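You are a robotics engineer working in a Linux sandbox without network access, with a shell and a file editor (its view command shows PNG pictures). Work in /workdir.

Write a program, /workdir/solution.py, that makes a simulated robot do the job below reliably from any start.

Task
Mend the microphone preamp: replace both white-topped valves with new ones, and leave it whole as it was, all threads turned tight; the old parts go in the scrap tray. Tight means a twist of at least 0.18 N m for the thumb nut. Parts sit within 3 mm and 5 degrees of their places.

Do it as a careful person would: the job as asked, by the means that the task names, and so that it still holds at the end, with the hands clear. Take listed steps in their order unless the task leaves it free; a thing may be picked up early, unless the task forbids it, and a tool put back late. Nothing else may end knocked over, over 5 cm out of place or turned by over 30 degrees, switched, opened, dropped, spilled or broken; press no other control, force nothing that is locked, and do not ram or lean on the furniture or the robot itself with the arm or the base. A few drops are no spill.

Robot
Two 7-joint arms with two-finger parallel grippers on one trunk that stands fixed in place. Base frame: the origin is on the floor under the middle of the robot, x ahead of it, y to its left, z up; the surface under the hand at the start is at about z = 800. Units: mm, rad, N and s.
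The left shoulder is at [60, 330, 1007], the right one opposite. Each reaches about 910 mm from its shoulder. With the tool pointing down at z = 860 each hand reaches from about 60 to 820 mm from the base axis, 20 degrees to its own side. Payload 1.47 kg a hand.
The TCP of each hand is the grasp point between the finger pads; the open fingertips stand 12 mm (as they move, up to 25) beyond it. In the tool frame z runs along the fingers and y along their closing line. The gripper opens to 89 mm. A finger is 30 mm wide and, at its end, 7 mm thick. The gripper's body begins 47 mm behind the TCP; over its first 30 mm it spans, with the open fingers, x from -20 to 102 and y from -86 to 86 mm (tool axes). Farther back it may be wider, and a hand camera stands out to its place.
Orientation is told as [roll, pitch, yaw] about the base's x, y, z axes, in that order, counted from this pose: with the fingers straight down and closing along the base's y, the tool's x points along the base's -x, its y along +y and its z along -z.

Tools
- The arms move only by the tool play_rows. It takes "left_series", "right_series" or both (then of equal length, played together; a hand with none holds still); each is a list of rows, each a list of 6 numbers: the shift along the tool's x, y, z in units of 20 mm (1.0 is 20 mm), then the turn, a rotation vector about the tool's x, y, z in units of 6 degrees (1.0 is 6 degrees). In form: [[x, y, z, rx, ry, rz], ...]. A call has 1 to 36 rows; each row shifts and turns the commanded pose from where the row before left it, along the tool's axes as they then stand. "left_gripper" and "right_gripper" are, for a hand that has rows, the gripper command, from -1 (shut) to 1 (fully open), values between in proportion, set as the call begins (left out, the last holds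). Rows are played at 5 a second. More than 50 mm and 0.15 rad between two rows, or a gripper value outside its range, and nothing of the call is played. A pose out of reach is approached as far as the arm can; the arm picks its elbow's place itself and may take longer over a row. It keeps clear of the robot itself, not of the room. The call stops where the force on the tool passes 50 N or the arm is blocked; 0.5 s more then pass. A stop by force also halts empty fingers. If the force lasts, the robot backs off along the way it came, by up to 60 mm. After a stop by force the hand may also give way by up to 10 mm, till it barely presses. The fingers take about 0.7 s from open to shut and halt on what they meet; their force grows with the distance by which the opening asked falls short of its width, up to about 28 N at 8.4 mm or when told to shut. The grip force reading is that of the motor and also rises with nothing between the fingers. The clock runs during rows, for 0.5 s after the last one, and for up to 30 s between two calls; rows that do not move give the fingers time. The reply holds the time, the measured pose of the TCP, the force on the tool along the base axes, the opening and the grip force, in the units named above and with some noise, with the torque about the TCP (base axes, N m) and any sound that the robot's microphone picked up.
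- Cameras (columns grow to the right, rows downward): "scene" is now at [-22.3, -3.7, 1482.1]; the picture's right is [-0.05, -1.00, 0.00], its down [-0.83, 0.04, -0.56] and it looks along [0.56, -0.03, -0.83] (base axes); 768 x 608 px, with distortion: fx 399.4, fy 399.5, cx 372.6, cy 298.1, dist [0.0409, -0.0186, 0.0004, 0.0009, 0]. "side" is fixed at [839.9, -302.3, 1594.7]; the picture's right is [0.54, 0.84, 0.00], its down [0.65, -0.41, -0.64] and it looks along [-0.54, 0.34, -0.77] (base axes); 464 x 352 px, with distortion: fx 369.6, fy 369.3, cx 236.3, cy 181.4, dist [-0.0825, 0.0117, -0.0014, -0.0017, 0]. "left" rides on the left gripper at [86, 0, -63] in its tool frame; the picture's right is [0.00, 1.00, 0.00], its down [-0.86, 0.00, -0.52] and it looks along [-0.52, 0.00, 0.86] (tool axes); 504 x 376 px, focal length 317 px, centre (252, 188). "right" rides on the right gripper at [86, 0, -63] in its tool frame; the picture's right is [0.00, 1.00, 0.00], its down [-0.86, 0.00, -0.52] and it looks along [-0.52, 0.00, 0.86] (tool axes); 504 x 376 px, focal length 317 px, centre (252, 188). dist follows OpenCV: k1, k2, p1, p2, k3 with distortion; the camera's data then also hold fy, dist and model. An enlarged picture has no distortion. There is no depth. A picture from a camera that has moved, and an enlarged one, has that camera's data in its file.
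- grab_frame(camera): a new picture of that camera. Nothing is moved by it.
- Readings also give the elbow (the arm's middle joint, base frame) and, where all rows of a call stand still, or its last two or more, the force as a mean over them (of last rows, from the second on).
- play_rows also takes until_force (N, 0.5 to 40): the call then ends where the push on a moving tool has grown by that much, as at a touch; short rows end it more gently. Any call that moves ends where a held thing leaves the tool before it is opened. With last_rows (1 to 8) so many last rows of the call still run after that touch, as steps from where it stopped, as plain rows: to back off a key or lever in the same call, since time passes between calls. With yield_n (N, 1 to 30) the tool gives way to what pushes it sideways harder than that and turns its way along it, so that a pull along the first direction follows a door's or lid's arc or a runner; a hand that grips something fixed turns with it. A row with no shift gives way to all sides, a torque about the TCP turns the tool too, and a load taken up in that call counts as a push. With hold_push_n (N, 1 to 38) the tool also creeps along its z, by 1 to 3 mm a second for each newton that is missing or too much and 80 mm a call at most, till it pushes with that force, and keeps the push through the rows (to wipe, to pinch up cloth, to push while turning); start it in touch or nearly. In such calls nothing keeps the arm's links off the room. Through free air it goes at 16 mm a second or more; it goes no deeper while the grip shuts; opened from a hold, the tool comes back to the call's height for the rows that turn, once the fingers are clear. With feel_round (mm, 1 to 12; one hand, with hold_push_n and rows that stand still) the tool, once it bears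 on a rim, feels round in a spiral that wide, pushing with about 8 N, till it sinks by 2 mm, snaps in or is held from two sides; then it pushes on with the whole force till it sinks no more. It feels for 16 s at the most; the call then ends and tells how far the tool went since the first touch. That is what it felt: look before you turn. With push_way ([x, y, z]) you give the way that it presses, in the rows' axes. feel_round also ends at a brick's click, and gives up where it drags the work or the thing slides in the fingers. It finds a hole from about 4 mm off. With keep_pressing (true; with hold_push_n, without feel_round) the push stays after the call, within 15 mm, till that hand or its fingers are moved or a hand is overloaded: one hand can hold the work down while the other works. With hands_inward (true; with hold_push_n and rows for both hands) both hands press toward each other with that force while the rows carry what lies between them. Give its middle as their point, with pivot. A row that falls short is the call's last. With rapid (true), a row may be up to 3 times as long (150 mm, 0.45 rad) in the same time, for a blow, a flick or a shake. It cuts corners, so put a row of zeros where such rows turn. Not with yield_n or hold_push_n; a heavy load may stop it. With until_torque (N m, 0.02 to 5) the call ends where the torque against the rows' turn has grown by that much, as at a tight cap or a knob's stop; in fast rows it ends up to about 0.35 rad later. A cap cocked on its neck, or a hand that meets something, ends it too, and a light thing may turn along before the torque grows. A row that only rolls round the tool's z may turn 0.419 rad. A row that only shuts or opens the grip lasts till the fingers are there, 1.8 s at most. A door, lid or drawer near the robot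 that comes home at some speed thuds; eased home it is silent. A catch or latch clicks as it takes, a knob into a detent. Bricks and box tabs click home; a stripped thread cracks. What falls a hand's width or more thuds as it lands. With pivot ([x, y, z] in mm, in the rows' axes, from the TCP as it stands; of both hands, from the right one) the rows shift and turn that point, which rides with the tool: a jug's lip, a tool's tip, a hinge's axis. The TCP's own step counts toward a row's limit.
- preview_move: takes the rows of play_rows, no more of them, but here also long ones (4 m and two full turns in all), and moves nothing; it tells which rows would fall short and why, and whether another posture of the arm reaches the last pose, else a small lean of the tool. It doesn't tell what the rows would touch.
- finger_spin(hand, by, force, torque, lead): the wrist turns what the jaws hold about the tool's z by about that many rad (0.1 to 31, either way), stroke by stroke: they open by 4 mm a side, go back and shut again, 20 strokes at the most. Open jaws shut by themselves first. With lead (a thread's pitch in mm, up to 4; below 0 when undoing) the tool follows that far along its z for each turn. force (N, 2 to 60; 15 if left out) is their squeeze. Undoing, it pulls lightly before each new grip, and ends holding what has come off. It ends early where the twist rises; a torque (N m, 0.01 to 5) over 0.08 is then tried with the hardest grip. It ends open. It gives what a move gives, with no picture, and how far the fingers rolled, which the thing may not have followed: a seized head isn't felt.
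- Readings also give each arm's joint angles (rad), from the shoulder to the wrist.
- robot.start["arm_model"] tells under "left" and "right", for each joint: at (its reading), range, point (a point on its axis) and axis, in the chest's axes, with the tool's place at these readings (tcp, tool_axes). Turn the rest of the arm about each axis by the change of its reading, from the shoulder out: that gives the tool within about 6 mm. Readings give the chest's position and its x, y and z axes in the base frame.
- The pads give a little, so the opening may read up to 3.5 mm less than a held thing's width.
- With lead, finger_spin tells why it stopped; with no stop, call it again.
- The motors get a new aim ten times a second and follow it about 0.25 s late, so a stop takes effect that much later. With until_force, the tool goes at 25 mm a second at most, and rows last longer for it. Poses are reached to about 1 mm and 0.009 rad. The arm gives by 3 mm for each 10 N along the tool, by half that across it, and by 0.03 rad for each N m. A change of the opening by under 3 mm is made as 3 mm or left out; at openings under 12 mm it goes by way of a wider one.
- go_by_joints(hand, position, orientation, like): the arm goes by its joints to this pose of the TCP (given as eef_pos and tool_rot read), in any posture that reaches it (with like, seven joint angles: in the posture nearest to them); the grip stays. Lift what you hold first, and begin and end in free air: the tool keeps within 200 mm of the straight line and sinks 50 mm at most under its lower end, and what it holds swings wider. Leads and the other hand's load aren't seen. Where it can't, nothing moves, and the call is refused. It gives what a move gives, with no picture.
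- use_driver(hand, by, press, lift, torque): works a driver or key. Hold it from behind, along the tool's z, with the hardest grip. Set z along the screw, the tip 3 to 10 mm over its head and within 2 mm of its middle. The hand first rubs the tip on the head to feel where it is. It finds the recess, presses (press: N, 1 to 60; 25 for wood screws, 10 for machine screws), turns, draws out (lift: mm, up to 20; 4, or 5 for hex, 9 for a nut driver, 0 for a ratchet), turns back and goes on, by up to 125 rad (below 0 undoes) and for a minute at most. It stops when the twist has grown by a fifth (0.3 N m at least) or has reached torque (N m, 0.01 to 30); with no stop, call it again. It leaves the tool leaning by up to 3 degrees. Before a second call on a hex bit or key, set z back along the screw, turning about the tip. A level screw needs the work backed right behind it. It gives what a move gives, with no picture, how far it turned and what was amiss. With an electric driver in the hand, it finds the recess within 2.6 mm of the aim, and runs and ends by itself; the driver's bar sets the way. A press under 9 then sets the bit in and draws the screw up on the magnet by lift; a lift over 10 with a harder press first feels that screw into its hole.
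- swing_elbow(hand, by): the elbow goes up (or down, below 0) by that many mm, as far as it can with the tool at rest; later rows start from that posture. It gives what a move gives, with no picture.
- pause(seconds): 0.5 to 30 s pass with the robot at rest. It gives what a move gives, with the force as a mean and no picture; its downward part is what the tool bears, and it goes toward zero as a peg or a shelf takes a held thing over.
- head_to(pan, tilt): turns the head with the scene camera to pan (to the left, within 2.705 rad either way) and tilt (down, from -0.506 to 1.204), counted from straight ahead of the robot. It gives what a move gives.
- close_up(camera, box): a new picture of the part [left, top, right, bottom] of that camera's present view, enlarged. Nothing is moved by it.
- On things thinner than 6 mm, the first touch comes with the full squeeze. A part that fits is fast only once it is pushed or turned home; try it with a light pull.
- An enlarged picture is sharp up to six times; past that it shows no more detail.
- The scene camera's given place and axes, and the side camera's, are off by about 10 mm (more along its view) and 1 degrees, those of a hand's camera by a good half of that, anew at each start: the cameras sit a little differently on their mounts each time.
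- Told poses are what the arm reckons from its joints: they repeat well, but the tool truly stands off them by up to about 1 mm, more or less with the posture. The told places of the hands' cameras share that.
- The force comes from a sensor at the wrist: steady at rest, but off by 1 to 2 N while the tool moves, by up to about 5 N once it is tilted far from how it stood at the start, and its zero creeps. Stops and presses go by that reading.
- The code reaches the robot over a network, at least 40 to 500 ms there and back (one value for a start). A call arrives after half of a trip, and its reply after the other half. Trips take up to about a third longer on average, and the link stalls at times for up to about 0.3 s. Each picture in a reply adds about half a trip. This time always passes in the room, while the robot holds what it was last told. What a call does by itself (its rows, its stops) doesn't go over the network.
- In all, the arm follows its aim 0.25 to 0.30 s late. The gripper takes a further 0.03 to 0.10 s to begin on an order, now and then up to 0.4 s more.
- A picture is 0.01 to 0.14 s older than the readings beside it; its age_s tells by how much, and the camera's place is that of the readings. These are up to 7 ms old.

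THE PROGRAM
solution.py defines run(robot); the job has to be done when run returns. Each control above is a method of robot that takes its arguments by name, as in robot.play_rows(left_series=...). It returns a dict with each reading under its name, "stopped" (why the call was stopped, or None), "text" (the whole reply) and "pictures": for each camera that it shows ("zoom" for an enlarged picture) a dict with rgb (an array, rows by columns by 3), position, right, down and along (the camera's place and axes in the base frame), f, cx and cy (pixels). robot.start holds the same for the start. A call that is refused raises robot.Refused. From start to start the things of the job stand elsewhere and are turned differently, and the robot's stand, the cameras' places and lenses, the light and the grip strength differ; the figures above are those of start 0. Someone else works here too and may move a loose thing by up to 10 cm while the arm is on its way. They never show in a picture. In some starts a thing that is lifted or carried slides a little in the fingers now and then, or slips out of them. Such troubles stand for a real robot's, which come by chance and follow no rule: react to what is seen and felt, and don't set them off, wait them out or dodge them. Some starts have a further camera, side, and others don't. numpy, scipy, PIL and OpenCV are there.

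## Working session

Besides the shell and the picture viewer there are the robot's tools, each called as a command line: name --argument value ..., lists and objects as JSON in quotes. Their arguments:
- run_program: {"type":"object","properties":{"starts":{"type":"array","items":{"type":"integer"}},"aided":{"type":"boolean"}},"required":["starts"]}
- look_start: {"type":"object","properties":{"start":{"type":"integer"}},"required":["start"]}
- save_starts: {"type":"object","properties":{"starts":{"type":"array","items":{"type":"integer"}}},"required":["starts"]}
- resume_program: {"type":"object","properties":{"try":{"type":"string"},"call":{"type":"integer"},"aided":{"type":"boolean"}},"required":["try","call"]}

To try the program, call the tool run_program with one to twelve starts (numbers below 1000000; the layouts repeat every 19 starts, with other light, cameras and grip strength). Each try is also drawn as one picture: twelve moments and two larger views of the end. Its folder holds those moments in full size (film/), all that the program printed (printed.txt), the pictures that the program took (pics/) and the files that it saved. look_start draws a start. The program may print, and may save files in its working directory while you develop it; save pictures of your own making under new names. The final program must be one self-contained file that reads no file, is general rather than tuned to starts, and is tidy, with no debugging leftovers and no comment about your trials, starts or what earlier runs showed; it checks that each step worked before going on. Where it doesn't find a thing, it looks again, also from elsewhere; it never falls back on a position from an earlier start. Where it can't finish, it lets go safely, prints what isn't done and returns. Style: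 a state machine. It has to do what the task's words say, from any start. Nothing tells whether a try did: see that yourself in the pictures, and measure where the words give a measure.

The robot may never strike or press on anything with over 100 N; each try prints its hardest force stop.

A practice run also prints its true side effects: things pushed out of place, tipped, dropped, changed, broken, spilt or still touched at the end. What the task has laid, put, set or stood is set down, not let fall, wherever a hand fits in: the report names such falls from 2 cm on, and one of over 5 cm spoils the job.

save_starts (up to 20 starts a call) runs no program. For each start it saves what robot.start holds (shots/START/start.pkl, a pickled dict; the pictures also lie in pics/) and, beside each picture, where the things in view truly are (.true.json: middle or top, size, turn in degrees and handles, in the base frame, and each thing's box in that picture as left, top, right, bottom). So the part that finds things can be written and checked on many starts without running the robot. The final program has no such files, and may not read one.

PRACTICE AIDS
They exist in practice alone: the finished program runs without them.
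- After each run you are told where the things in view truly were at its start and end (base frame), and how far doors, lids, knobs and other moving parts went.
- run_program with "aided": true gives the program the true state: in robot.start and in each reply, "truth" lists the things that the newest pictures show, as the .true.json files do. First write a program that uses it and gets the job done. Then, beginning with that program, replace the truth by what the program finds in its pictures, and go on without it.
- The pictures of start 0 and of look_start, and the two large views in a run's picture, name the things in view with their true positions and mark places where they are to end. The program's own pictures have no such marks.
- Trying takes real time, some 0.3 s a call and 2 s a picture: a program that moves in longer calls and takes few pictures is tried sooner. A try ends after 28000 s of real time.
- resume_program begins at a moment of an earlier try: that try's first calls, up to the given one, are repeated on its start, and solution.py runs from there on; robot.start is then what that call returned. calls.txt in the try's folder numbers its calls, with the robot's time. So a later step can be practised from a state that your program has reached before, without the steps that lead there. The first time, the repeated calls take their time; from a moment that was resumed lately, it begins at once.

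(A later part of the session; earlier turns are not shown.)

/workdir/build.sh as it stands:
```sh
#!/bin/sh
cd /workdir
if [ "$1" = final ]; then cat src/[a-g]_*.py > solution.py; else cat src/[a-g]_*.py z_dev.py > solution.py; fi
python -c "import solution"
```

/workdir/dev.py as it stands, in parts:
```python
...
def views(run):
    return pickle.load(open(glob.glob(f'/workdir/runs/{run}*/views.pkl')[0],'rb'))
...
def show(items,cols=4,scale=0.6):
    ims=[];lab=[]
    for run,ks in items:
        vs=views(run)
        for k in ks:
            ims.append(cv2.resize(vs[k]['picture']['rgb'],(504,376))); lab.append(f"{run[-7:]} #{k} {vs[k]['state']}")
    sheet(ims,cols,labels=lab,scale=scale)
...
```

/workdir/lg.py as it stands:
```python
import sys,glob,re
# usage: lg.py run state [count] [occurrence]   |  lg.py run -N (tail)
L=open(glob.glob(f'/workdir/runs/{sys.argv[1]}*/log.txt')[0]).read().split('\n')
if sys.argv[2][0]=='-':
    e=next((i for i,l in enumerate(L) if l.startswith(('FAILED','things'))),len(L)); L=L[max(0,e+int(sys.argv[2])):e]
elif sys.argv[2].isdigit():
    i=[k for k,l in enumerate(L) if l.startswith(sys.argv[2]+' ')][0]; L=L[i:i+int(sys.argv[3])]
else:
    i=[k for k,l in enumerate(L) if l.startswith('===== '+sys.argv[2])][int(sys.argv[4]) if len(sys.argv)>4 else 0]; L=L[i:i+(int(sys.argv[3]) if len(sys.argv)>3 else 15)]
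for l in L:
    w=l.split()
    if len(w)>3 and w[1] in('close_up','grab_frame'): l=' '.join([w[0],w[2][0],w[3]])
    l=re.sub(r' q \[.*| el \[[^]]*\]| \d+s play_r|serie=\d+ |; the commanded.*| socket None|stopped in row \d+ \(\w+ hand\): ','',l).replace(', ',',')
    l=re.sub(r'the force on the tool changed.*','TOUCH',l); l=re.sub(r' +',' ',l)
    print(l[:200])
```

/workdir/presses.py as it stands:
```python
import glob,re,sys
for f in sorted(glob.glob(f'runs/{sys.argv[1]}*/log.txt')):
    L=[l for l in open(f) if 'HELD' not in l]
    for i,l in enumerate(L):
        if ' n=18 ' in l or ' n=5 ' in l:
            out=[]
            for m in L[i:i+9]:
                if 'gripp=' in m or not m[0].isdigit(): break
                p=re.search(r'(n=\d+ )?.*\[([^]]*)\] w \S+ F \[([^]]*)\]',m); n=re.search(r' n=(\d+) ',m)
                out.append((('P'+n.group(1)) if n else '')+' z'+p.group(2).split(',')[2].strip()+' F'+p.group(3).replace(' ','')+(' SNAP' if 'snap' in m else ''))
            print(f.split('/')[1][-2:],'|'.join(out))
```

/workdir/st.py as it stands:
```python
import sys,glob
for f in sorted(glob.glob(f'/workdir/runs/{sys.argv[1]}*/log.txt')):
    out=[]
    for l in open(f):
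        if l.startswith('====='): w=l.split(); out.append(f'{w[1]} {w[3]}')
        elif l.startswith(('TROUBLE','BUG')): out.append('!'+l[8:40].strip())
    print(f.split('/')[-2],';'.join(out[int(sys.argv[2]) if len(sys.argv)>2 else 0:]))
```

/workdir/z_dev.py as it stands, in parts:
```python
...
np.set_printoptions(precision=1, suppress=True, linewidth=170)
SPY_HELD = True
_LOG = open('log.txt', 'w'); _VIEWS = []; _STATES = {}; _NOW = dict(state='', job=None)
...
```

View /workdir/v/m.png

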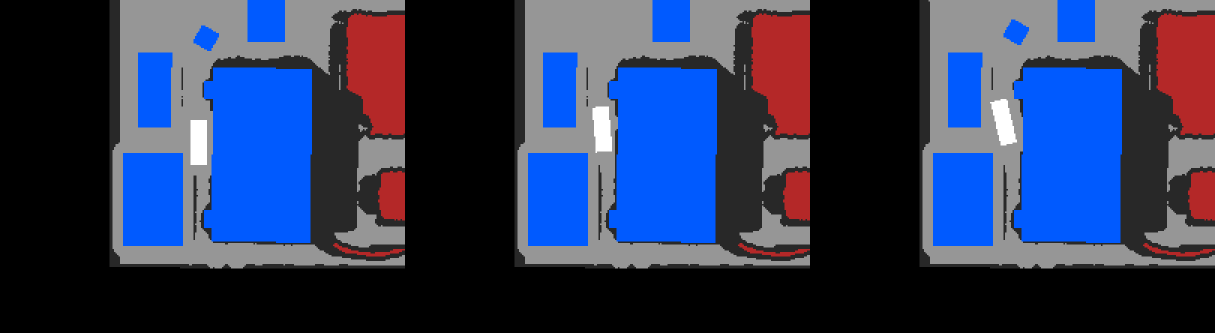

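```bash
cd /workdir; sed -i 's/^SPY_HELD = True/SPY_HELD = False/' z_dev.py; ./build.sh; rm -f v/fail_*
```

```text
(no output)
```

run_program --starts '[61,62,63,64,65,66,67,68,69,70,72,78]' --aided true

```text
start 61: the program ran to its end; ended at 960 s after 361 calls; force stops 0; side effects: none; picture: runs/024_start61/film.png
truly, at the start (base frame, mm): microphone preamp middle [409.0, -58.0, 869.0], turned 179.0 degrees; valve guard middle [409.0, -34.0, 889.0], turned 179.0 degrees; silver-topped valve middle [595.0, 47.0, 811.0], turned -132.0 degrees; silver-topped valve middle [555.0, -57.0, 811.0], turned -146.0 degrees; thumb nut middle [409.0, -34.0, 934.0], turned 179.0 degrees; scrap tray top [355.0, 70.0, 803.0], turned 180.0 degrees; scrap tray middle [355.0, 70.0, 815.0], turned 180.0 degrees; soldering iron middle [352.0, -302.0, 841.0], turned -90.0 degrees; valve holder middle [529.0, 102.0, 808.0], turned 171.0 degrees; circuit board middle [510.0, -220.0, 850.0], turned 180.0 degrees; soldering iron cord middle [297.0, -270.0, 809.0]; soldering iron rest middle [350.0, -300.0, 825.0], turned -90.0 degrees; circuit board holder middle [510.0, -220.0, 823.0], turned 180.0 degrees; tip temperature knob middle [352.0, -451.0, 846.0], turned to 0.0 degrees (shut 0.0, open 270.0); soldering station power switch middle [420.0, -449.0, 841.0], turned to -0.0 degrees (shut 0.0, open 48.0); solder wire reel middle [540.0, -318.0, 831.0], turned -90.0 degrees
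truly, at the end (base frame, mm): microphone preamp middle [409.0, -58.0, 869.0], turned 179.0 degrees; valve guard middle [409.0, -34.0, 889.0], turned 179.0 degrees; silver-topped valve middle [382.0, -33.0, 884.0], turned 178.0 degrees; silver-topped valve middle [478.0, -35.0, 884.0], turned 178.0 degrees; silver-topped valve middle [340.0, -32.0, 884.0], turned 179.0 degrees; thumb nut middle [409.0, -33.0, 934.0], turned 158.0 degrees; white-topped valve middle [324.0, 63.0, 814.0], turned 122.0 degrees; white-topped valve middle [381.0, 65.0, 814.0], turned -180.0 degrees; scrap tray top [355.0, 69.0, 803.0], turned 180.0 degrees; soldering iron middle [352.0, -302.0, 841.0], turned -90.0 degrees; soldering iron cord middle [297.0, -270.0, 809.0]; soldering iron rest middle [350.0, -300.0, 825.0], turned -90.0 degrees; tip temperature knob middle [352.0, -451.0, 846.0], turned to 0.0 degrees (shut 0.0, open 270.0); soldering station power switch middle [420.0, -449.0, 841.0], turned to -0.0 degrees (shut 0.0, open 48.0); soldering station middle [380.0, -530.0, 857.0], turned 180.0 degrees; circuit board middle [510.0, -220.0, 850.0], turned 180.0 degrees
truly, parts that move: tip temperature knob turns from 0 (shut) to 270 (open) degrees: 0 at the start, 0 to 0 on the way, 0 at the end; soldering station power switch turns from 0 (shut) to 48 (open) degrees: -0 at the start, -0 to -0 on the way, -0 at the end; lead tester test button slides from 0 (shut) to 3 (open) mm: -0 at the start, -0 to -0 on the way, -0 at the end
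The preamp is mended.

start 62: the program ran to its end; ended at 1083 s after 357 calls; force stops 0; side effects: none; picture: runs/024_start62/film.png
truly, at the start (base frame, mm): microphone preamp middle [373.0, 36.0, 869.0], turned 178.0 degrees; valve guard middle [374.0, 61.0, 889.0], turned 178.0 degrees; silver-topped valve middle [432.0, 214.0, 811.0], turned -36.0 degrees; silver-topped valve middle [401.0, 60.0, 884.0], turned 178.0 degrees; silver-topped valve middle [542.0, 150.0, 811.0], turned -111.0 degrees; silver-topped valve middle [305.0, 64.0, 884.0], turned 178.0 degrees; thumb nut middle [374.0, 61.0, 934.0], turned 178.0 degrees; white-topped valve middle [443.0, 58.0, 884.0], turned 178.0 degrees; white-topped valve middle [347.0, 62.0, 884.0], turned 178.0 degrees; scrap tray top [305.0, 170.0, 803.0], turned 180.0 degrees; circuit board middle [460.0, -120.0, 850.0], turned 180.0 degrees; soldering iron middle [302.0, -202.0, 841.0], turned -90.0 degrees; circuit board holder middle [460.0, -120.0, 823.0], turned 180.0 degrees; soldering iron rest middle [300.0, -200.0, 825.0], turned -90.0 degrees; solder wire reel middle [490.0, -218.0, 831.0], turned -90.0 degrees; soldering iron cord middle [247.0, -170.0, 809.0]
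truly, at the end (base frame, mm): microphone preamp middle [373.0, 36.0, 869.0], turned 178.0 degrees; valve guard middle [374.0, 60.0, 889.0], turned 178.0 degrees; silver-topped valve middle [443.0, 58.0, 884.0], turned 177.0 degrees; silver-topped valve middle [347.0, 62.0, 884.0], turned 177.0 degrees; silver-topped valve middle [305.0, 64.0, 884.0], turned 178.0 degrees; thumb nut middle [374.0, 61.0, 934.0], turned -88.0 degrees; white-topped valve middle [273.0, 169.0, 814.0], turned -33.0 degrees; white-topped valve middle [318.0, 166.0, 813.0], turned -59.0 degrees; scrap tray top [305.0, 170.0, 803.0], turned 180.0 degrees; soldering iron middle [302.0, -202.0, 841.0], turned -90.0 degrees; soldering iron cord middle [247.0, -170.0, 809.0]; soldering iron rest middle [300.0, -200.0, 825.0], turned -90.0 degrees; tip temperature knob middle [302.0, -351.0, 846.0], turned to 0.0 degrees (shut 0.0, open 270.0); soldering station power switch middle [370.0, -349.0, 841.0], turned to -0.0 degrees (shut 0.0, open 48.0); soldering station middle [330.0, -430.0, 857.0], turned 180.0 degrees; circuit board middle [460.0, -120.0, 850.0], turned 180.0 degrees
truly, parts that move: lead tester test button slides from 0 (shut) to 3 (open) mm: -0 at the start, -0 to -0 on the way, -0 at the end; tip temperature knob turns from 0 (shut) to 270 (open) degrees: 0 at the start, 0 to 0 on the way, 0 at the end; soldering station power switch turns from 0 (shut) to 48 (open) degrees: -0 at the start, -0 to -0 on the way, -0 at the end
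The preamp is mended.

start 63: the program ran to its end; ended at 1284 s after 351 calls; force stops 0; side effects: none; picture: runs/024_start63/film.png
truly, at the start (base frame, mm): microphone preamp middle [415.0, -169.0, 869.0], turned 180.0 degrees; valve guard middle [415.0, -144.0, 889.0], turned 180.0 degrees; silver-topped valve middle [460.0, 28.0, 811.0], turned 40.0 degrees; silver-topped valve middle [442.0, -144.0, 884.0], turned 180.0 degrees; silver-topped valve middle [686.0, -158.0, 810.0], turned -18.0 degrees; silver-topped valve middle [346.0, -144.0, 884.0], turned 180.0 degrees; thumb nut middle [415.0, -144.0, 934.0], turned 180.0 degrees; white-topped valve middle [388.0, -144.0, 884.0], turned 180.0 degrees; scrap tray top [355.0, -30.0, 803.0], turned 180.0 degrees; soldering iron middle [352.0, -402.0, 841.0], turned -90.0 degrees; scrap tray middle [355.0, -30.0, 815.0], turned 180.0 degrees; soldering iron cord middle [297.0, -370.0, 809.0]; circuit board middle [510.0, -320.0, 850.0], turned 180.0 degrees; soldering iron rest middle [350.0, -400.0, 825.0], turned -90.0 degrees; circuit board holder middle [510.0, -320.0, 823.0], turned 180.0 degrees; tip temperature knob middle [352.0, -551.0, 846.0], turned to 0.0 degrees (shut 0.0, open 270.0)
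truly, at the end (base frame, mm): microphone preamp middle [415.0, -168.0, 869.0], turned -180.0 degrees; valve guard middle [414.0, -143.0, 889.0], turned 180.0 degrees; silver-topped valve middle [388.0, -144.0, 884.0], turned 175.0 degrees; silver-topped valve middle [484.0, -144.0, 884.0], turned 134.0 degrees; silver-topped valve middle [346.0, -144.0, 884.0], turned -180.0 degrees; thumb nut middle [415.0, -144.0, 934.0], turned -84.0 degrees; white-topped valve middle [330.0, -31.0, 814.0], turned 160.0 degrees; white-topped valve middle [366.0, -33.0, 814.0], turned 160.0 degrees; scrap tray top [355.0, -30.0, 803.0], turned 180.0 degrees; soldering iron middle [352.0, -402.0, 841.0], turned -90.0 degrees; soldering iron cord middle [297.0, -370.0, 809.0]; soldering iron rest middle [350.0, -400.0, 825.0], turned -90.0 degrees; tip temperature knob middle [352.0, -551.0, 846.0], turned to 0.0 degrees (shut 0.0, open 270.0); circuit board middle [510.0, -320.0, 850.0], turned 180.0 degrees; soldering station power switch middle [420.0, -549.0, 841.0], turned to -0.0 degrees (shut 0.0, open 48.0); circuit board holder middle [510.0, -320.0, 823.0], turned 180.0 degrees
truly, parts that move: tip temperature knob turns from 0 (shut) to 270 (open) degrees: 0 at the start, 0 to 0 on the way, 0 at the end; soldering station power switch turns from 0 (shut) to 48 (open) degrees: -0 at the start, -0 to -0 on the way, -0 at the end; lead tester test button slides from 0 (shut) to 3 (open) mm: -0 at the start, -0 to -0 on the way, -0 at the end
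The preamp is mended.

start 64: the program ran to its end; ended at 1201 s after 414 calls; force stops 0; side effects: none; picture: runs/024_start64/film.png
truly, at the start (base frame, mm): microphone preamp middle [515.0, -119.0, 869.0], turned 180.0 degrees; valve guard middle [515.0, -94.0, 889.0], turned 180.0 degrees; silver-topped valve middle [665.0, -92.0, 811.0], turned -100.0 degrees; silver-topped valve middle [689.0, 60.0, 811.0], turned 28.0 degrees; silver-topped valve middle [446.0, -94.0, 884.0], turned 180.0 degrees; thumb nut middle [515.0, -94.0, 934.0], turned 180.0 degrees; white-topped valve middle [488.0, -94.0, 884.0], turned 180.0 degrees; scrap tray top [455.0, 20.0, 803.0], turned 180.0 degrees; scrap tray middle [455.0, 20.0, 815.0], turned 180.0 degrees; soldering iron middle [452.0, -352.0, 841.0], turned -90.0 degrees; valve holder middle [600.0, 20.0, 808.0], turned 180.0 degrees; soldering iron cord middle [397.0, -320.0, 809.0]; soldering iron rest middle [450.0, -350.0, 825.0], turned -90.0 degrees; circuit board middle [610.0, -270.0, 850.0], turned 180.0 degrees; circuit board holder middle [610.0, -270.0, 823.0], turned 180.0 degrees
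truly, at the end (base frame, mm): microphone preamp middle [515.0, -119.0, 869.0], turned -180.0 degrees; valve guard middle [516.0, -94.0, 889.0], turned -180.0 degrees; silver-topped valve middle [488.0, -94.0, 884.0], turned 180.0 degrees; silver-topped valve middle [584.0, -94.0, 884.0], turned 180.0 degrees; thumb nut middle [515.0, -94.0, 934.0], turned 153.0 degrees; white-topped valve middle [453.0, 15.0, 814.0], turned 2.0 degrees; white-topped valve middle [488.0, 18.0, 813.0], turned 179.0 degrees; scrap tray top [455.0, 20.0, 803.0], turned -180.0 degrees; soldering iron cord middle [397.0, -320.0, 809.0]; soldering iron middle [452.0, -352.0, 841.0], turned -90.0 degrees; soldering iron rest middle [450.0, -350.0, 825.0], turned -90.0 degrees; tip temperature knob middle [452.0, -501.0, 846.0], turned to 0.0 degrees (shut 0.0, open 270.0); soldering station power switch middle [520.0, -499.0, 841.0], turned to -0.0 degrees (shut 0.0, open 48.0); soldering station middle [480.0, -580.0, 857.0], turned 180.0 degrees
truly, parts that move: lead tester test button slides from 0 (shut) to 3 (open) mm: -0 at the start, -0 to -0 on the way, -0 at the end; tip temperature knob turns from 0 (shut) to 270 (open) degrees: 0 at the start, 0 to 0 on the way, 0 at the end; soldering station power switch turns from 0 (shut) to 48 (open) degrees: -0 at the start, -0 to -0 on the way, -0 at the end
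fetch_guard: the guard is not where it was
The preamp is mended.

start 65: the program ran to its end; ended at 1157 s after 408 calls; force stops 0; side effects: none; picture: runs/024_start65/film.png
truly, at the start (base frame, mm): microphone preamp middle [445.0, -62.0, 869.0], turned 177.0 degrees; valve guard middle [446.0, -38.0, 889.0], turned 177.0 degrees; silver-topped valve middle [560.0, 118.0, 811.0], turned -23.0 degrees; silver-topped valve middle [648.0, 90.0, 811.0], turned -51.0 degrees; silver-topped valve middle [377.0, -35.0, 884.0], turned 177.0 degrees; thumb nut middle [446.0, -38.0, 934.0], turned 177.0 degrees; scrap tray top [405.0, 70.0, 803.0], turned 180.0 degrees; soldering iron middle [402.0, -302.0, 841.0], turned -90.0 degrees; circuit board middle [560.0, -220.0, 850.0], turned -180.0 degrees; soldering iron cord middle [347.0, -270.0, 809.0]; soldering iron rest middle [400.0, -300.0, 825.0], turned -90.0 degrees; scrap tray middle [405.0, 70.0, 815.0], turned 180.0 degrees; circuit board holder middle [560.0, -220.0, 823.0], turned -180.0 degrees; valve holder middle [550.0, 70.0, 808.0], turned -180.0 degrees
truly, at the end (base frame, mm): microphone preamp middle [445.0, -62.0, 869.0], turned 177.0 degrees; valve guard middle [446.0, -37.0, 889.0], turned 177.0 degrees; silver-topped valve middle [515.0, -41.0, 884.0], turned 178.0 degrees; silver-topped valve middle [419.0, -36.0, 884.0], turned 177.0 degrees; silver-topped valve middle [377.0, -35.0, 884.0], turned 177.0 degrees; thumb nut middle [446.0, -38.0, 934.0], turned -81.0 degrees; white-topped valve middle [432.0, 75.0, 814.0], turned -20.0 degrees; white-topped valve middle [391.0, 64.0, 814.0], turned -20.0 degrees; scrap tray top [405.0, 70.0, 803.0],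 turned -180.0 degrees; soldering iron middle [402.0, -302.0, 841.0], turned -90.0 degrees; soldering iron cord middle [347.0, -270.0, 809.0]; soldering iron rest middle [400.0, -300.0, 825.0], turned -90.0 degrees; tip temperature knob middle [402.0, -451.0, 846.0], turned to 0.0 degrees (shut 0.0, open 270.0); soldering station power switch middle [470.0, -449.0, 841.0], turned to -0.0 degrees (shut 0.0, open 48.0); soldering station middle [430.0, -530.0, 857.0], turned -180.0 degrees; circuit board middle [560.0, -220.0, 850.0], turned -180.0 degrees
truly, parts that move: lead tester test button slides from 0 (shut) to 3 (open) mm: -0 at the start, -0 to -0 on the way, -0 at the end; tip temperature knob turns from 0 (shut) to 270 (open) degrees: 0 at the start, 0 to 0 on the way, 0 at the end; soldering station power switch turns from 0 (shut) to 48 (open) degrees: -0 at the start, -0 to -0 on the way, -0 at the end
The preamp is mended.

start 66: the program ran to its end; ended at 986 s after 358 calls; force stops 0; side effects: none; picture: runs/024_start66/film.png
truly, at the start (base frame, mm): microphone preamp middle [515.0, -69.0, 869.0], turned 180.0 degrees; valve guard middle [515.0, -44.0, 889.0], turned 180.0 degrees; silver-topped valve middle [682.0, 31.0, 810.0], turned -105.0 degrees; silver-topped valve middle [744.0, 12.0, 811.0], turned -130.0 degrees; silver-topped valve middle [446.0, -44.0, 884.0], turned 180.0 degrees; thumb nut middle [515.0, -44.0, 934.0], turned 180.0 degrees; white-topped valve middle [488.0, -44.0, 884.0], turned 180.0 degrees; scrap tray top [455.0, 70.0, 803.0], turned 180.0 degrees; scrap tray middle [455.0, 70.0, 815.0], turned 180.0 degrees; soldering iron middle [452.0, -302.0, 841.0], turned -90.0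 degrees; soldering iron cord middle [397.0, -270.0, 809.0]; soldering iron rest middle [450.0, -300.0, 825.0], turned -90.0 degrees; valve holder middle [633.0, 73.0, 808.0], turned -170.0 degrees; circuit board middle [610.0, -220.0, 850.0], turned 180.0 degrees
truly, at the end (base frame, mm): microphone preamp middle [515.0, -69.0, 869.0], turned 180.0 degrees; valve guard middle [515.0, -44.0, 889.0], turned -180.0 degrees; silver-topped valve middle [488.0, -44.0, 884.0], turned 136.0 degrees; silver-topped valve middle [584.0, -44.0, 884.0], turned 164.0 degrees; silver-topped valve middle [446.0, -44.0, 884.0], turned 180.0 degrees; thumb nut middle [515.0, -44.0, 934.0], turned -14.0 degrees; white-topped valve middle [429.0, 64.0, 814.0], turned 160.0 degrees; white-topped valve middle [479.0, 69.0, 814.0], turned 0.0 degrees; scrap tray top [455.0, 70.0, 803.0], turned 180.0 degrees; soldering iron cord middle [397.0, -270.0, 809.0]; soldering iron middle [452.0, -302.0, 841.0], turned -90.0 degrees; soldering iron rest middle [450.0, -300.0, 825.0], turned -90.0 degrees; tip temperature knob middle [452.0, -451.0, 846.0], turned to 0.0 degrees (shut 0.0, open 270.0); soldering station power switch middle [520.0, -449.0, 841.0], turned to -0.0 degrees (shut 0.0, open 48.0); soldering station middle [480.0, -530.0, 857.0], turned 180.0 degrees
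truly, parts that move: lead tester test button slides from 0 (shut) to 3 (open) mm: -0 at the start, -0 to -0 on the way, -0 at the end; tip temperature knob turns from 0 (shut) to 270 (open) degrees: 0 at the start, 0 to 0 on the way, 0 at the end; soldering station power switch turns from 0 (shut) to 48 (open) degrees: -0 at the start, -0 to -0 on the way, -0 at the end
The preamp is mended.

start 67: the program ran to its end; ended at 1053 s after 395 calls; force stops 0; side effects: none; picture: runs/024_start67/film.png
truly, at the start (base frame, mm): microphone preamp middle [497.0, -117.0, 869.0], turned -177.0 degrees; valve guard middle [496.0, -93.0, 889.0], turned -177.0 degrees; silver-topped valve middle [305.0, -82.0, 811.0], turned 73.0 degrees; silver-topped valve middle [523.0, -92.0, 884.0], turned -177.0 degrees; silver-topped valve middle [458.0, 75.0, 811.0], turned 156.0 degrees; silver-topped valve middle [427.0, -96.0, 884.0], turned -177.0 degrees; thumb nut middle [496.0, -93.0, 934.0], turned -177.0 degrees; white-topped valve middle [469.0, -94.0, 884.0], turned -177.0 degrees; scrap tray top [355.0, 20.0, 803.0], turned 180.0 degrees; scrap tray middle [355.0, 20.0, 815.0], turned 180.0 degrees; valve holder middle [500.0, 20.0, 808.0], turned 180.0 degrees; soldering iron middle [352.0, -352.0, 841.0], turned -90.0 degrees; circuit board middle [510.0, -270.0, 850.0], turned 180.0 degrees; soldering iron cord middle [297.0, -320.0, 809.0]; soldering iron rest middle [350.0, -350.0, 825.0], turned -90.0 degrees; circuit board holder middle [510.0, -270.0, 823.0], turned 180.0 degrees
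truly, at the end (base frame, mm): microphone preamp middle [497.0, -117.0, 869.0], turned -177.0 degrees; valve guard middle [495.0, -93.0, 889.0], turned -177.0 degrees; silver-topped valve middle [469.0, -94.0, 884.0], turned -177.0 degrees; silver-topped valve middle [565.0, -90.0, 884.0], turned -164.0 degrees; thumb nut middle [496.0, -93.0, 934.0], turned -27.0 degrees; white-topped valve middle [380.0, 24.0, 814.0], turned 160.0 degrees; white-topped valve middle [332.0, 27.0, 814.0], turned -180.0 degrees; scrap tray top [355.0, 20.0, 803.0], turned 180.0 degrees; soldering iron middle [352.0, -352.0, 841.0], turned -90.0 degrees; soldering iron cord middle [297.0, -320.0, 809.0]; soldering iron rest middle [350.0, -350.0, 825.0], turned -90.0 degrees; tip temperature knob middle [352.0, -501.0, 846.0], turned to 0.0 degrees (shut 0.0, open 270.0); soldering station power switch middle [420.0, -499.0, 841.0], turned to -0.0 degrees (shut 0.0, open 48.0); soldering station middle [380.0, -580.0, 857.0], turned 180.0 degrees; circuit board middle [510.0, -270.0, 850.0], turned 180.0 degrees; circuit board holder middle [510.0, -270.0, 823.0], turned 180.0 degrees
truly, parts that move: lead tester test button slides from 0 (shut) to 3 (open) mm: -0 at the start, -0 to -0 on the way, -0 at the end; tip temperature knob turns from 0 (shut) to 270 (open) degrees: 0 at the start, 0 to 0 on the way, 0 at the end; soldering station power switch turns from 0 (shut) to 48 (open) degrees: -0 at the start, -0 to -0 on the way, -0 at the end
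The preamp is mended.

start 68: the program ran to its end; ended at 1151 s after 361 calls; force stops 0; side effects: none; picture: runs/024_start68/film.png
truly, at the start (base frame, mm): microphone preamp middle [532.0, -10.0, 869.0], turned 180.0 degrees; valve guard middle [532.0, 14.0, 889.0], turned 180.0 degrees; silver-topped valve middle [701.0, 174.0, 811.0], turned 117.0 degrees; silver-topped valve middle [703.0, 95.0, 811.0], turned -99.0 degrees; thumb nut middle [532.0, 14.0, 934.0], turned 180.0 degrees; scrap tray top [451.0, 131.0, 803.0], turned -14.0 degrees; scrap tray middle [451.0, 131.0, 815.0], turned -14.0 degrees; soldering iron middle [452.0, -252.0, 841.0], turned -90.0 degrees; soldering iron cord middle [397.0, -220.0, 809.0]; soldering iron rest middle [450.0, -250.0, 825.0], turned -90.0 degrees; valve holder middle [600.0, 120.0, 808.0], turned -180.0 degrees; circuit board middle [610.0, -170.0, 850.0], turned -180.0 degrees; circuit board holder middle [610.0, -170.0, 823.0], turned -180.0 degrees; tip temperature knob middle [452.0, -401.0, 846.0], turned to 0.0 degrees (shut 0.0, open 270.0)
truly, at the end (base frame, mm): microphone preamp middle [532.0, -10.0, 869.0], turned 180.0 degrees; valve guard middle [531.0, 14.0, 889.0], turned 180.0 degrees; silver-topped valve middle [505.0, 15.0, 884.0], turned 180.0 degrees; silver-topped valve middle [601.0, 14.0, 884.0], turned -179.0 degrees; silver-topped valve middle [463.0, 15.0, 884.0], turned 180.0 degrees; thumb nut middle [532.0, 14.0, 934.0], turned 23.0 degrees; white-topped valve middle [426.0, 130.0, 814.0], turned 165.0 degrees; white-topped valve middle [473.0, 120.0, 814.0], turned 166.0 degrees; scrap tray top [451.0, 131.0, 803.0], turned -14.0 degrees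; soldering iron cord middle [397.0, -220.0, 809.0]; soldering iron middle [452.0, -252.0, 841.0], turned -90.0 degrees; soldering iron rest middle [450.0, -250.0, 825.0], turned -90.0 degrees; tip temperature knob middle [452.0, -401.0, 846.0], turned to 0.0 degrees (shut 0.0, open 270.0); soldering station power switch middle [520.0, -399.0, 841.0], turned to -0.0 degrees (shut 0.0, open 48.0); soldering station middle [480.0, -480.0, 857.0], turned -180.0 degrees; scrap tray middle [451.0, 131.0, 815.0], turned -14.0 degrees
truly, parts that move: tip temperature knob turns from 0 (shut) to 270 (open) degrees: 0 at the start, 0 to 0 on the way, 0 at the end; lead tester test button slides from 0 (shut) to 3 (open) mm: -0 at the start, -0 to -0 on the way, -0 at the end; soldering station power switch turns from 0 (shut) to 48 (open) degrees: -0 at the start, -0 to -0 on the way, -0 at the end
The preamp is mended.

start 69: the program ran to its end; ended at 1335 s after 518 calls; force stops 0; side effects: none; picture: runs/024_start69/film.png
truly, at the start (base frame, mm): microphone preamp middle [415.0, -19.0, 869.0], turned 180.0 degrees; valve guard middle [415.0, 6.0, 889.0], turned 180.0 degrees; silver-topped valve middle [592.0, 26.0, 811.0], turned -91.0 degrees; silver-topped valve middle [590.0, 93.0, 811.0], turned 32.0 degrees; silver-topped valve middle [346.0, 6.0, 884.0], turned 180.0 degrees; thumb nut middle [415.0, 6.0, 934.0], turned 180.0 degrees; white-topped valve middle [388.0, 6.0, 884.0], turned 180.0 degrees; scrap tray top [355.0, 120.0, 803.0], turned 180.0 degrees; soldering iron middle [352.0, -252.0, 841.0], turned -90.0 degrees; circuit board middle [510.0, -170.0, 850.0], turned 180.0 degrees; soldering iron rest middle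 [350.0, -250.0, 825.0], turned -90.0 degrees; soldering iron cord middle [297.0, -220.0, 809.0]; circuit board holder middle [510.0, -170.0, 823.0], turned 180.0 degrees; scrap tray middle [355.0, 120.0, 815.0], turned 180.0 degrees; solder wire reel middle [540.0, -268.0, 831.0], turned -90.0 degrees; tip temperature knob middle [352.0, -401.0, 846.0], turned to 0.0 degrees (shut 0.0, open 270.0)
truly, at the end (base frame, mm): microphone preamp middle [415.0, -18.0, 869.0], turned -180.0 degrees; valve guard middle [743.0, 99.0, 825.0], turned 16.0 degrees; silver-topped valve middle [388.0, 6.0, 884.0], turned 179.0 degrees; silver-topped valve middle [442.0, 6.0, 884.0], turned -180.0 degrees; silver-topped valve middle [484.0, 6.0, 884.0], turned 14.0 degrees; silver-topped valve middle [346.0, 6.0, 884.0], turned -180.0 degrees; thumb nut middle [663.0, 131.0, 807.0], turned -117.0 degrees; white-topped valve middle [374.0, 112.0, 814.0], turned -34.0 degrees; white-topped valve middle [332.0, 126.0, 814.0], turned -20.0 degrees; scrap tray top [355.0, 120.0, 803.0], turned -180.0 degrees; soldering iron middle [352.0, -252.0, 841.0], turned -90.0 degrees; soldering iron cord middle [297.0, -220.0, 809.0]; soldering iron rest middle [350.0, -250.0, 825.0], turned -90.0 degrees; tip temperature knob middle [352.0, -401.0, 846.0], turned to 0.0 degrees (shut 0.0, open 270.0); soldering station power switch middle [420.0, -399.0, 841.0], turned to -0.0 degrees (shut 0.0, open 48.0); soldering station middle [380.0, -480.0, 857.0], turned 180.0 degrees
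truly, parts that move: tip temperature knob turns from 0 (shut) to 270 (open) degrees: 0 at the start, 0 to 0 on the way, 0 at the end; lead tester test button slides from 0 (shut) to 3 (open) mm: -0 at the start, -0 to -0 on the way, -0 at the end; soldering station power switch turns from 0 (shut) to 48 (open) degrees: -0 at the start, -0 to -0 on the way, -0 at the end
fetch_valve: the valve is not where it was
fit_guard: the guard slipped from the fingers
fetch_guard: the guard is not where it was
fetch_guard: the guard is not where it was
fetch_guard: the guard is not where it was
fetch_guard: the guard is not where it was
fetch_guard: the guard is not where it was
fetch_guard: the guard is not where it was
fetch_guard: the guard is not where it was
Not done: the guard is not back on; the thumb nut is not back on and tight.

start 70: the program ran to its end; ended at 956 s after 355 calls; force stops 0; side effects: none; picture: runs/024_start70/film.png
truly, at the start (base frame, mm): microphone preamp middle [515.0, -69.0, 869.0], turned 180.0 degrees; valve guard middle [515.0, -44.0, 889.0], turned 180.0 degrees; silver-topped valve middle [698.0, 93.0, 811.0], turned 106.0 degrees; silver-topped valve middle [542.0, -44.0, 884.0], turned 180.0 degrees; silver-topped valve middle [620.0, 132.0, 811.0], turned 141.0 degrees; silver-topped valve middle [446.0, -44.0, 884.0], turned 180.0 degrees; thumb nut middle [515.0, -44.0, 934.0], turned 180.0 degrees; white-topped valve middle [584.0, -44.0, 884.0], turned 180.0 degrees; white-topped valve middle [488.0, -44.0, 884.0], turned 180.0 degrees; scrap tray top [455.0, 70.0, 803.0], turned 180.0 degrees; scrap tray middle [455.0, 70.0, 815.0], turned 180.0 degrees; soldering iron middle [452.0, -302.0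, 841.0], turned -90.0 degrees; valve holder middle [600.0, 70.0, 808.0], turned 180.0 degrees; soldering iron cord middle [397.0, -270.0, 809.0]; soldering iron rest middle [450.0, -300.0, 825.0], turned -90.0 degrees; circuit board middle [610.0, -220.0, 850.0], turned 180.0 degrees
truly, at the end (base frame, mm): microphone preamp middle [515.0, -69.0, 869.0], turned -180.0 degrees; valve guard middle [515.0, -44.0, 889.0], turned 180.0 degrees; silver-topped valve middle [584.0, -44.0, 884.0], turned -180.0 degrees; silver-topped valve middle [542.0, -44.0, 884.0], turned -180.0 degrees; silver-topped valve middle [488.0, -44.0, 884.0], turned -170.0 degrees; silver-topped valve middle [446.0, -44.0, 884.0], turned -180.0 degrees; thumb nut middle [515.0, -44.0, 934.0], turned -114.0 degrees; white-topped valve middle [426.0, 64.0, 814.0], turned 160.0 degrees; white-topped valve middle [479.0, 66.0, 814.0], turned 180.0 degrees; scrap tray top [455.0, 70.0, 803.0], turned -180.0 degrees; soldering iron cord middle [397.0, -270.0, 809.0]; soldering iron middle [452.0, -302.0, 841.0], turned -90.0 degrees; soldering iron rest middle [450.0, -300.0, 825.0], turned -90.0 degrees; tip temperature knob middle [452.0, -451.0, 846.0], turned to 0.0 degrees (shut 0.0, open 270.0); soldering station power switch middle [520.0, -449.0, 841.0], turned to -0.0 degrees (shut 0.0, open 48.0); soldering station middle [480.0, -530.0, 857.0], turned 180.0 degrees
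truly, parts that move: tip temperature knob turns from 0 (shut) to 270 (open) degrees: 0 at the start, 0 to 0 on the way, 0 at the end; lead tester test button slides from 0 (shut) to 3 (open) mm: -0 at the start, -0 to -0 on the way, -0 at the end; soldering station power switch turns from 0 (shut) to 48 (open) degrees: -0 at the start, -0 to -0 on the way, -0 at the end
The preamp is mended.

start 72: the program ran to its end; ended at 1374 s after 385 calls; force stops 0; side effects: none; picture: runs/024_start72/film.png
truly, at the start (base frame, mm): microphone preamp middle [409.0, -62.0, 869.0], turned 178.0 degrees; valve guard middle [410.0, -37.0, 889.0], turned 178.0 degrees; silver-topped valve middle [571.0, -72.0, 811.0], turned 37.0 degrees; silver-topped valve middle [580.0, 75.0, 811.0], turned -5.0 degrees; silver-topped valve middle [341.0, -35.0, 884.0], turned 178.0 degrees; thumb nut middle [410.0, -37.0, 934.0], turned 178.0 degrees; scrap tray top [355.0, 70.0, 803.0], turned 180.0 degrees; soldering iron middle [352.0, -302.0, 841.0], turned -90.0 degrees; scrap tray middle [355.0, 70.0, 815.0], turned 180.0 degrees; circuit board middle [510.0, -220.0, 850.0], turned 180.0 degrees; soldering iron cord middle [297.0, -270.0, 809.0]; soldering iron rest middle [350.0, -300.0, 825.0], turned -90.0 degrees; valve holder middle [519.0, 98.0, 808.0], turned -178.0 degrees; circuit board holder middle [510.0, -220.0, 823.0], turned 180.0 degrees; tip temperature knob middle [352.0, -451.0, 846.0], turned to 0.0 degrees (shut 0.0, open 270.0); soldering station power switch middle [420.0, -449.0, 841.0], turned to -0.0 degrees (shut 0.0, open 48.0)
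truly, at the end (base frame, mm): microphone preamp middle [409.0, -61.0, 869.0], turned 178.0 degrees; valve guard middle [410.0, -37.0, 889.0], turned 179.0 degrees; silver-topped valve middle [383.0, -36.0, 884.0], turned -167.0 degrees; silver-topped valve middle [479.0, -39.0, 884.0], turned -136.0 degrees; silver-topped valve middle [341.0, -35.0, 884.0], turned 178.0 degrees; thumb nut middle [410.0, -37.0, 934.0], turned -136.0 degrees; white-topped valve middle [326.0, 61.0, 814.0], turned 120.0 degrees; white-topped valve middle [380.0, 73.0, 814.0], turned 180.0 degrees; scrap tray top [355.0, 70.0, 803.0], turned 180.0 degrees; soldering iron middle [352.0, -302.0, 841.0], turned -90.0 degrees; soldering iron cord middle [297.0, -270.0, 809.0]; soldering iron rest middle [350.0, -300.0, 825.0], turned -90.0 degrees; tip temperature knob middle [352.0, -451.0, 846.0], turned to 0.0 degrees (shut 0.0, open 270.0); soldering station power switch middle [420.0, -449.0, 841.0], turned to -0.0 degrees (shut 0.0, open 48.0); soldering station middle [380.0, -530.0, 857.0], turned 180.0 degrees; circuit board middle [510.0, -220.0, 850.0], turned 180.0 degrees
truly, parts that move: tip temperature knob turns from 0 (shut) to 270 (open) degrees: 0 at the start, 0 to 0 on the way, 0 at the end; soldering station power switch turns from 0 (shut) to 48 (open) degrees: -0 at the start, -0 to -0 on the way, -0 at the end; lead tester test button slides from 0 (shut) to 3 (open) mm: -0 at the start, -0 to -0 on the way, -0 at the end
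The preamp is mended.

start 78: the program ran to its end; ended at 1515 s after 654 calls; force stops 0; side effects: none; picture: runs/024_start78/film.png
truly, at the start (base frame, mm): microphone preamp middle [536.0, -29.0, 869.0], turned 177.0 degrees; valve guard middle [538.0, -4.0, 889.0], turned 177.0 degrees; silver-topped valve middle [393.0, 47.0, 811.0], turned 135.0 degrees; silver-topped valve middle [332.0, 44.0, 811.0], turned -172.0 degrees; thumb nut middle [538.0, -4.0, 934.0], turned 177.0 degrees; scrap tray top [415.0, 114.0, 803.0], turned -2.0 degrees; scrap tray middle [415.0, 114.0, 815.0], turned -2.0 degrees; soldering iron middle [402.0, -252.0, 841.0], turned -90.0 degrees; valve holder middle [550.0, 120.0, 808.0], turned 180.0 degrees; circuit board middle [560.0, -170.0, 850.0], turned 180.0 degrees; soldering iron cord middle [347.0, -220.0, 809.0]; soldering iron rest middle [400.0, -250.0, 825.0], turned -90.0 degrees; circuit board holder middle [560.0, -170.0, 823.0], turned 180.0 degrees
truly, at the end (base frame, mm): microphone preamp middle [536.0, -29.0, 869.0], turned 177.0 degrees; valve guard middle [537.0, -4.0, 889.0], turned 177.0 degrees; silver-topped valve middle [511.0, -3.0, 884.0], turned -168.0 degrees; silver-topped valve middle [606.0, -7.0, 884.0], turned -17.0 degrees; thumb nut middle [537.0, -4.0, 934.0], turned -19.0 degrees; white-topped valve middle [427.0, 119.0, 814.0], turned -22.0 degrees; white-topped valve middle [390.0, 121.0, 814.0], turned 178.0 degrees; scrap tray top [415.0, 114.0, 803.0], turned -2.0 degrees; soldering iron middle [402.0, -252.0, 841.0], turned -90.0 degrees; soldering iron cord middle [347.0, -220.0, 809.0]; tip temperature knob middle [402.0, -401.0, 846.0],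 turned to 0.0 degrees (shut 0.0, open 270.0); soldering iron rest middle [400.0, -250.0, 825.0], turned -90.0 degrees; soldering station power switch middle [470.0, -399.0, 841.0], turned to -0.0 degrees (shut 0.0, open 48.0); soldering station middle [430.0, -480.0, 857.0], turned 180.0 degrees; circuit board middle [560.0, -170.0, 850.0], turned 180.0 degrees; scrap tray middle [415.0, 114.0, 815.0], turned -2.0 degrees
truly, parts that move: lead tester test button slides from 0 (shut) to 3 (open) mm: -0 at the start, -0 to -0 on the way, -0 at the end; tip temperature knob turns from 0 (shut) to 270 (open) degrees: 0 at the start, 0 to 0 on the way, 0 at the end; soldering station power switch turns from 0 (shut) to 48 (open) degrees: -0 at the start, -0 to -0 on the way, -0 at the end
fetch_valve: the valve was not between the fingers
fetch_valve: the valve or something beside it stood in the fingers' way
fetch_valve: the valve or something beside it stood in the fingers' way
fetch_valve: the valve or something beside it stood in the fingers' way
fetch_valve: the valve or something beside it stood in the fingers' way
The preamp is mended.
```

```bash
cd /workdir; python st.py 024_start69 12; python lg.py 024_start69 fetch_guard 24 1 | cut -c1-150; grep "close_up\|grab_frame" runs/024_start69/log.txt | tail -40 | grep -o "valvegua\S*" | uniq; python presses.py 024 | cut -c1-150 | grep P5; python - <<'E'
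from dev import *
vs=views('024_start69'); print([(k,v['state'],v['call']) for k,v in enumerate(vs)][44:62])
k=[k for k,v in enumerate(vs) if v['state']=='fetch_guard']
show([('024_start69',[k[0],k[2]-2,k[2]-1,k[2],k[3],k[2]-3])],3,0.9)
E
```

```text
024_start69 scrap 156;check_tray 169;fetch_valve 174;hand_over 185;insert 199;fetch_valve 225;!the valve is not where it was;recover 232;inspect 234;survey 237;fetch_valve 255;hand_over 266;insert 283;inspect 307;fetch_guard 314;fit_guard 329;!the guard slipped from the finge;recover 333;inspect 335;survey 342;fetch_guard 357;!the guard is not where it was;recover 361;inspect 363;survey 367;fetch_guard 382;!the guard is not where it was;recover 386;inspect 388;survey 392;fetch_guard 407;!the guard is not where it was;recover 411;inspect 413;survey 417;fetch_guard 432;!the guard is not where it was;recover 436;inspect 438;survey 442;fetch_guard 457;!the guard is not where it was;recover 461;inspect 463;survey 467;fetch_guard 483;!the guard is not where it was;recover 487;inspect 489;survey 493;fetch_guard 508;!the guard is not where it was;give_up 512;finish 514
===== fetch_guard call 314 ssss
315 l gripp=1.0 [352.2,156.6,1063.4] w 88.3 F [-0.4,0.1,-1.2] 
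316 l gripp=1.0 [305.5,339.7,1090.4] w 88.3 F [-0.1,-0.2,-0.5] 
317 l gripp=1.0 [289.3,401.1,1099.8] w 88.3 F [0.2,-0.3,-0.5] 
318 982s go_by_ l [289.5,402.0,1099.5] w 88.3 F [0.2,-0.3,-0.7] 
319 r gripp=0.57 [396.5,-177.3,1060.3] w 70.1 F [-1.6,0.7,-0.4] 
320 r gripp=0.57 [628.0,-61.1,1001.5] w 70.1 F [-1.0,-0.3,-1.1] 
321 r gripp=0.57 [705.1,-22.0,983.0] w 70.1 F [-1.3,0.5,-0.3] 
322 r #41
323 r #42
324 r gripp=0.48 [719.2,-23.3,905.4] w 65.9 F [-1.4,0.2,-0.3] 
325 r [719.2,-23.4,905.5] w 65.9 F [-1.4,0.0,-0.5] 
326 r [719.2,-23.4,905.5] w 65.9 F [-1.7,0.0,-0.2] 
327 r force=4.0 [725.9,-23.9,874.0] w 65.9 F [-1.0,0.1,-0.3] 
328 r gripp=-1.0 [725.9,-23.7,874.1] w 51.2 F [-1.5,-0.2,0.0] 
329 r force=10.0 [726.3,-23.6,904.0] w 50.4 F [-1.8,0.2,-2.1] 
===== fit_guard call 329 ssss
330 r [698.1,-21.5,1033.1] w 50.4 F [-1.2,-0.3,-2.2] 
331 r [499.6,-4.2,1033.2] w 50.4 F [0.8,-0.1,-1.3] 
332 1007s swing_ r by=-35.65 [498.5,-2.6,1033.8] w 50.4 F [-1.3,0.2,-1.9] 
333 r [442.2,2.5,1033.6] w 0.0 F [-1.1,0.0,-0.3] the held thing left the tool
TROUBLE the guard slipped from the fingers
===== recover call 333 ssss
334 r gripp=-0.24 [441.9,2.6,1034.8] w 33.9 F [-1.3,0.0,0.0] 
valvegua[743,99,825]y16.0t90
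61 P5 z924.8 F0.9,-1.1,3.1|P2 z926.3 F-0.2,-1.3,0.8
62 P5 z926.4 F-0.6,0.7,4.7|P2 z926.4 F-0.3,1.6,2.6
63 P5 z925.9 F-1.0,1.3,5.1|P2 z925.9 F-0.5,-0.1,2.0
64 P5 z924.9 F-0.9,-0.1,4.6|P2 z924.9 F-0.5,0.1,0.3
65 P5 z926.3 F-0.4,1.3,0.1|P2 z926.7 F-0.4,1.6,0.3
66 P5 z926.0 F-0.4,-0.6,1.6|P2 z927.6 F-0.2,-0.3,0.7
67 P5 z926.1 F-1.4,0.1,3.1|P2 z926.3 F0.5,0.2,1.0
68 P5 z925.6 F1.3,0.4,2.6|P2 z927.1 F2.9,1.3,-0.5
70 P5 z926.1 F-2.3,-0.9,4.7|P2 z926.1 F-0.6,-0.3,0.0
72 P5 z925.9 F1.6,0.1,2.8|P2 z926.4 F-0.1,2.5,0.1
78 P5 z925.4 F1.0,0.5,3.6|P2 z925.6 F-1.0,0.6,1.3
[(44, 'survey', 345), (45, 'survey', 348), (46, 'survey', 351), (47, 'survey', 354), (48, 'survey', 357), (49, 'fetch_guard', 360), (50, 'fetch_guard', 361), (51, 'inspect', 367), (52, 'survey', 370), (53, 'survey', 373), (54, 'survey', 376), (55, 'survey', 379), (56, 'survey', 382), (57, 'fetch_guard', 385), (58, 'fetch_guard', 386), (59, 'inspect', 392), (60, 'survey', 395), (61, 'survey', 398)]
```

View /workdir/v/m.png

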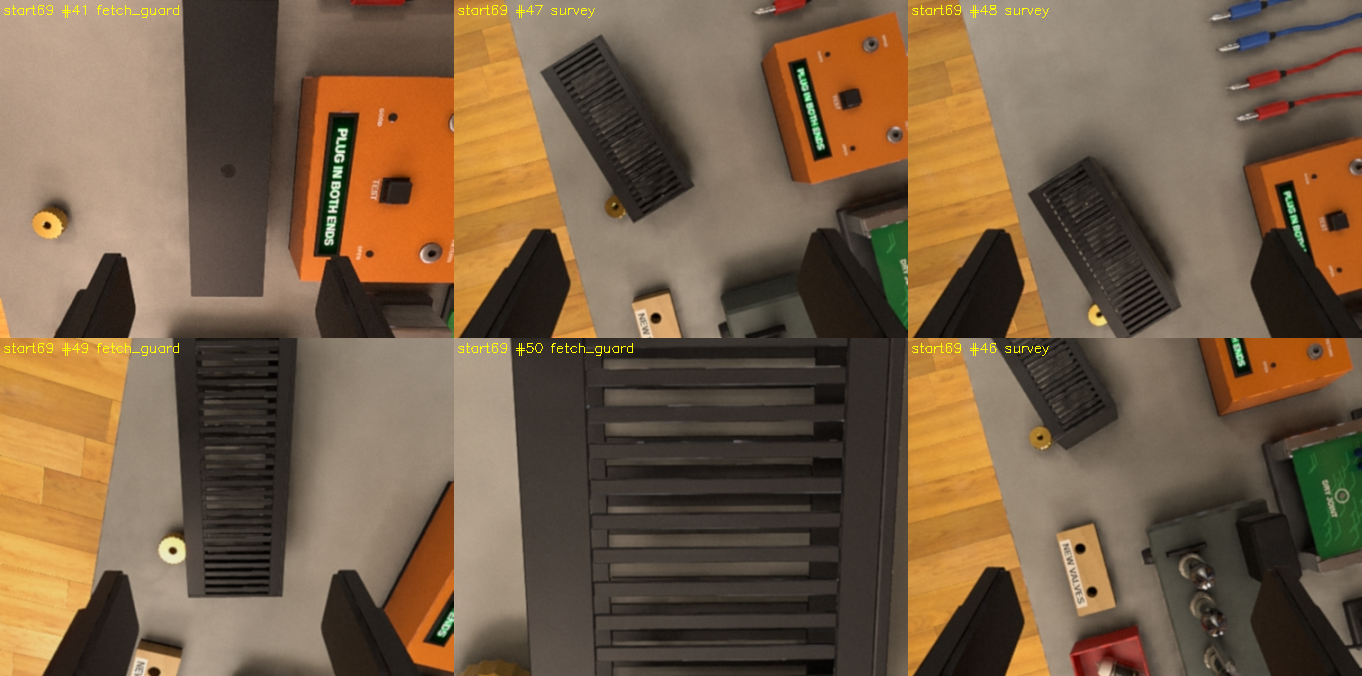

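```bash
cd /workdir; grep "^333 " runs/024_start69/log.txt; ./build.sh; echo "024_start69 333" > resume.txt; cat >> solution.py <<'E'
def EXPERIMENT(job):
    r = job.link.robot
    for k in range(4):
        rep = r.grab_frame(camera='scene')
        print(rep.get('time'), [(t['centre'], t['yaw'], t['tilt']) for t in rep['truth'] if 'guard' in t['name']])
    print(r.start.get('text'), r._r.start['text'][:1500])
E
python st.py 024_start78 12; python st.py 024_start64 12
```

```text
333 1008s play_r r serie=6 [442.2, 2.5, 1033.6] w 0.0 F [-1.1, 0.0, -0.3] el [-5, -159, 1241]   stopped in row 3 (right hand): the held thing left the tool; the commanded pose is now the measured one q [-0.92, -0.68, 1.35, 1.91, 0.61, 1.23, 0.29]
024_start78 scrap 158;check_tray 171;fetch_valve 176;!the valve was not between the fi;recover 188;inspect 190;survey 195;fetch_valve 216;lay_aside 227;fetch_valve 235;!the valve or something beside it;recover 249;inspect 251;survey 256;fetch_valve 277;!the valve or something beside it;recover 288;inspect 290;survey 294;fetch_valve 315;!the valve or something beside it;recover 331;inspect 333;survey 341;fetch_valve 362;!the valve or something beside it;recover 374;inspect 376;survey 381;fetch_valve 403;lay_aside 419;fetch_valve 426;hand_over 444;insert 460;fetch_valve 486;lay_aside 502;fetch_valve 510;hand_over 524;insert 541;inspect 581;fetch_guard 589;fit_guard 599;fetch_nut 618;screw_on 628;finish 650
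024_start64 scrap 156;check_tray 168;fetch_valve 172;hand_over 190;insert 207;fetch_valve 248;hand_over 259;insert 275;inspect 299;fetch_guard 307;!the guard is not where it was;recover 316;inspect 318;survey 327;fetch_guard 342;fit_guard 358;fetch_nut 382;screw_on 391;finish 410
```

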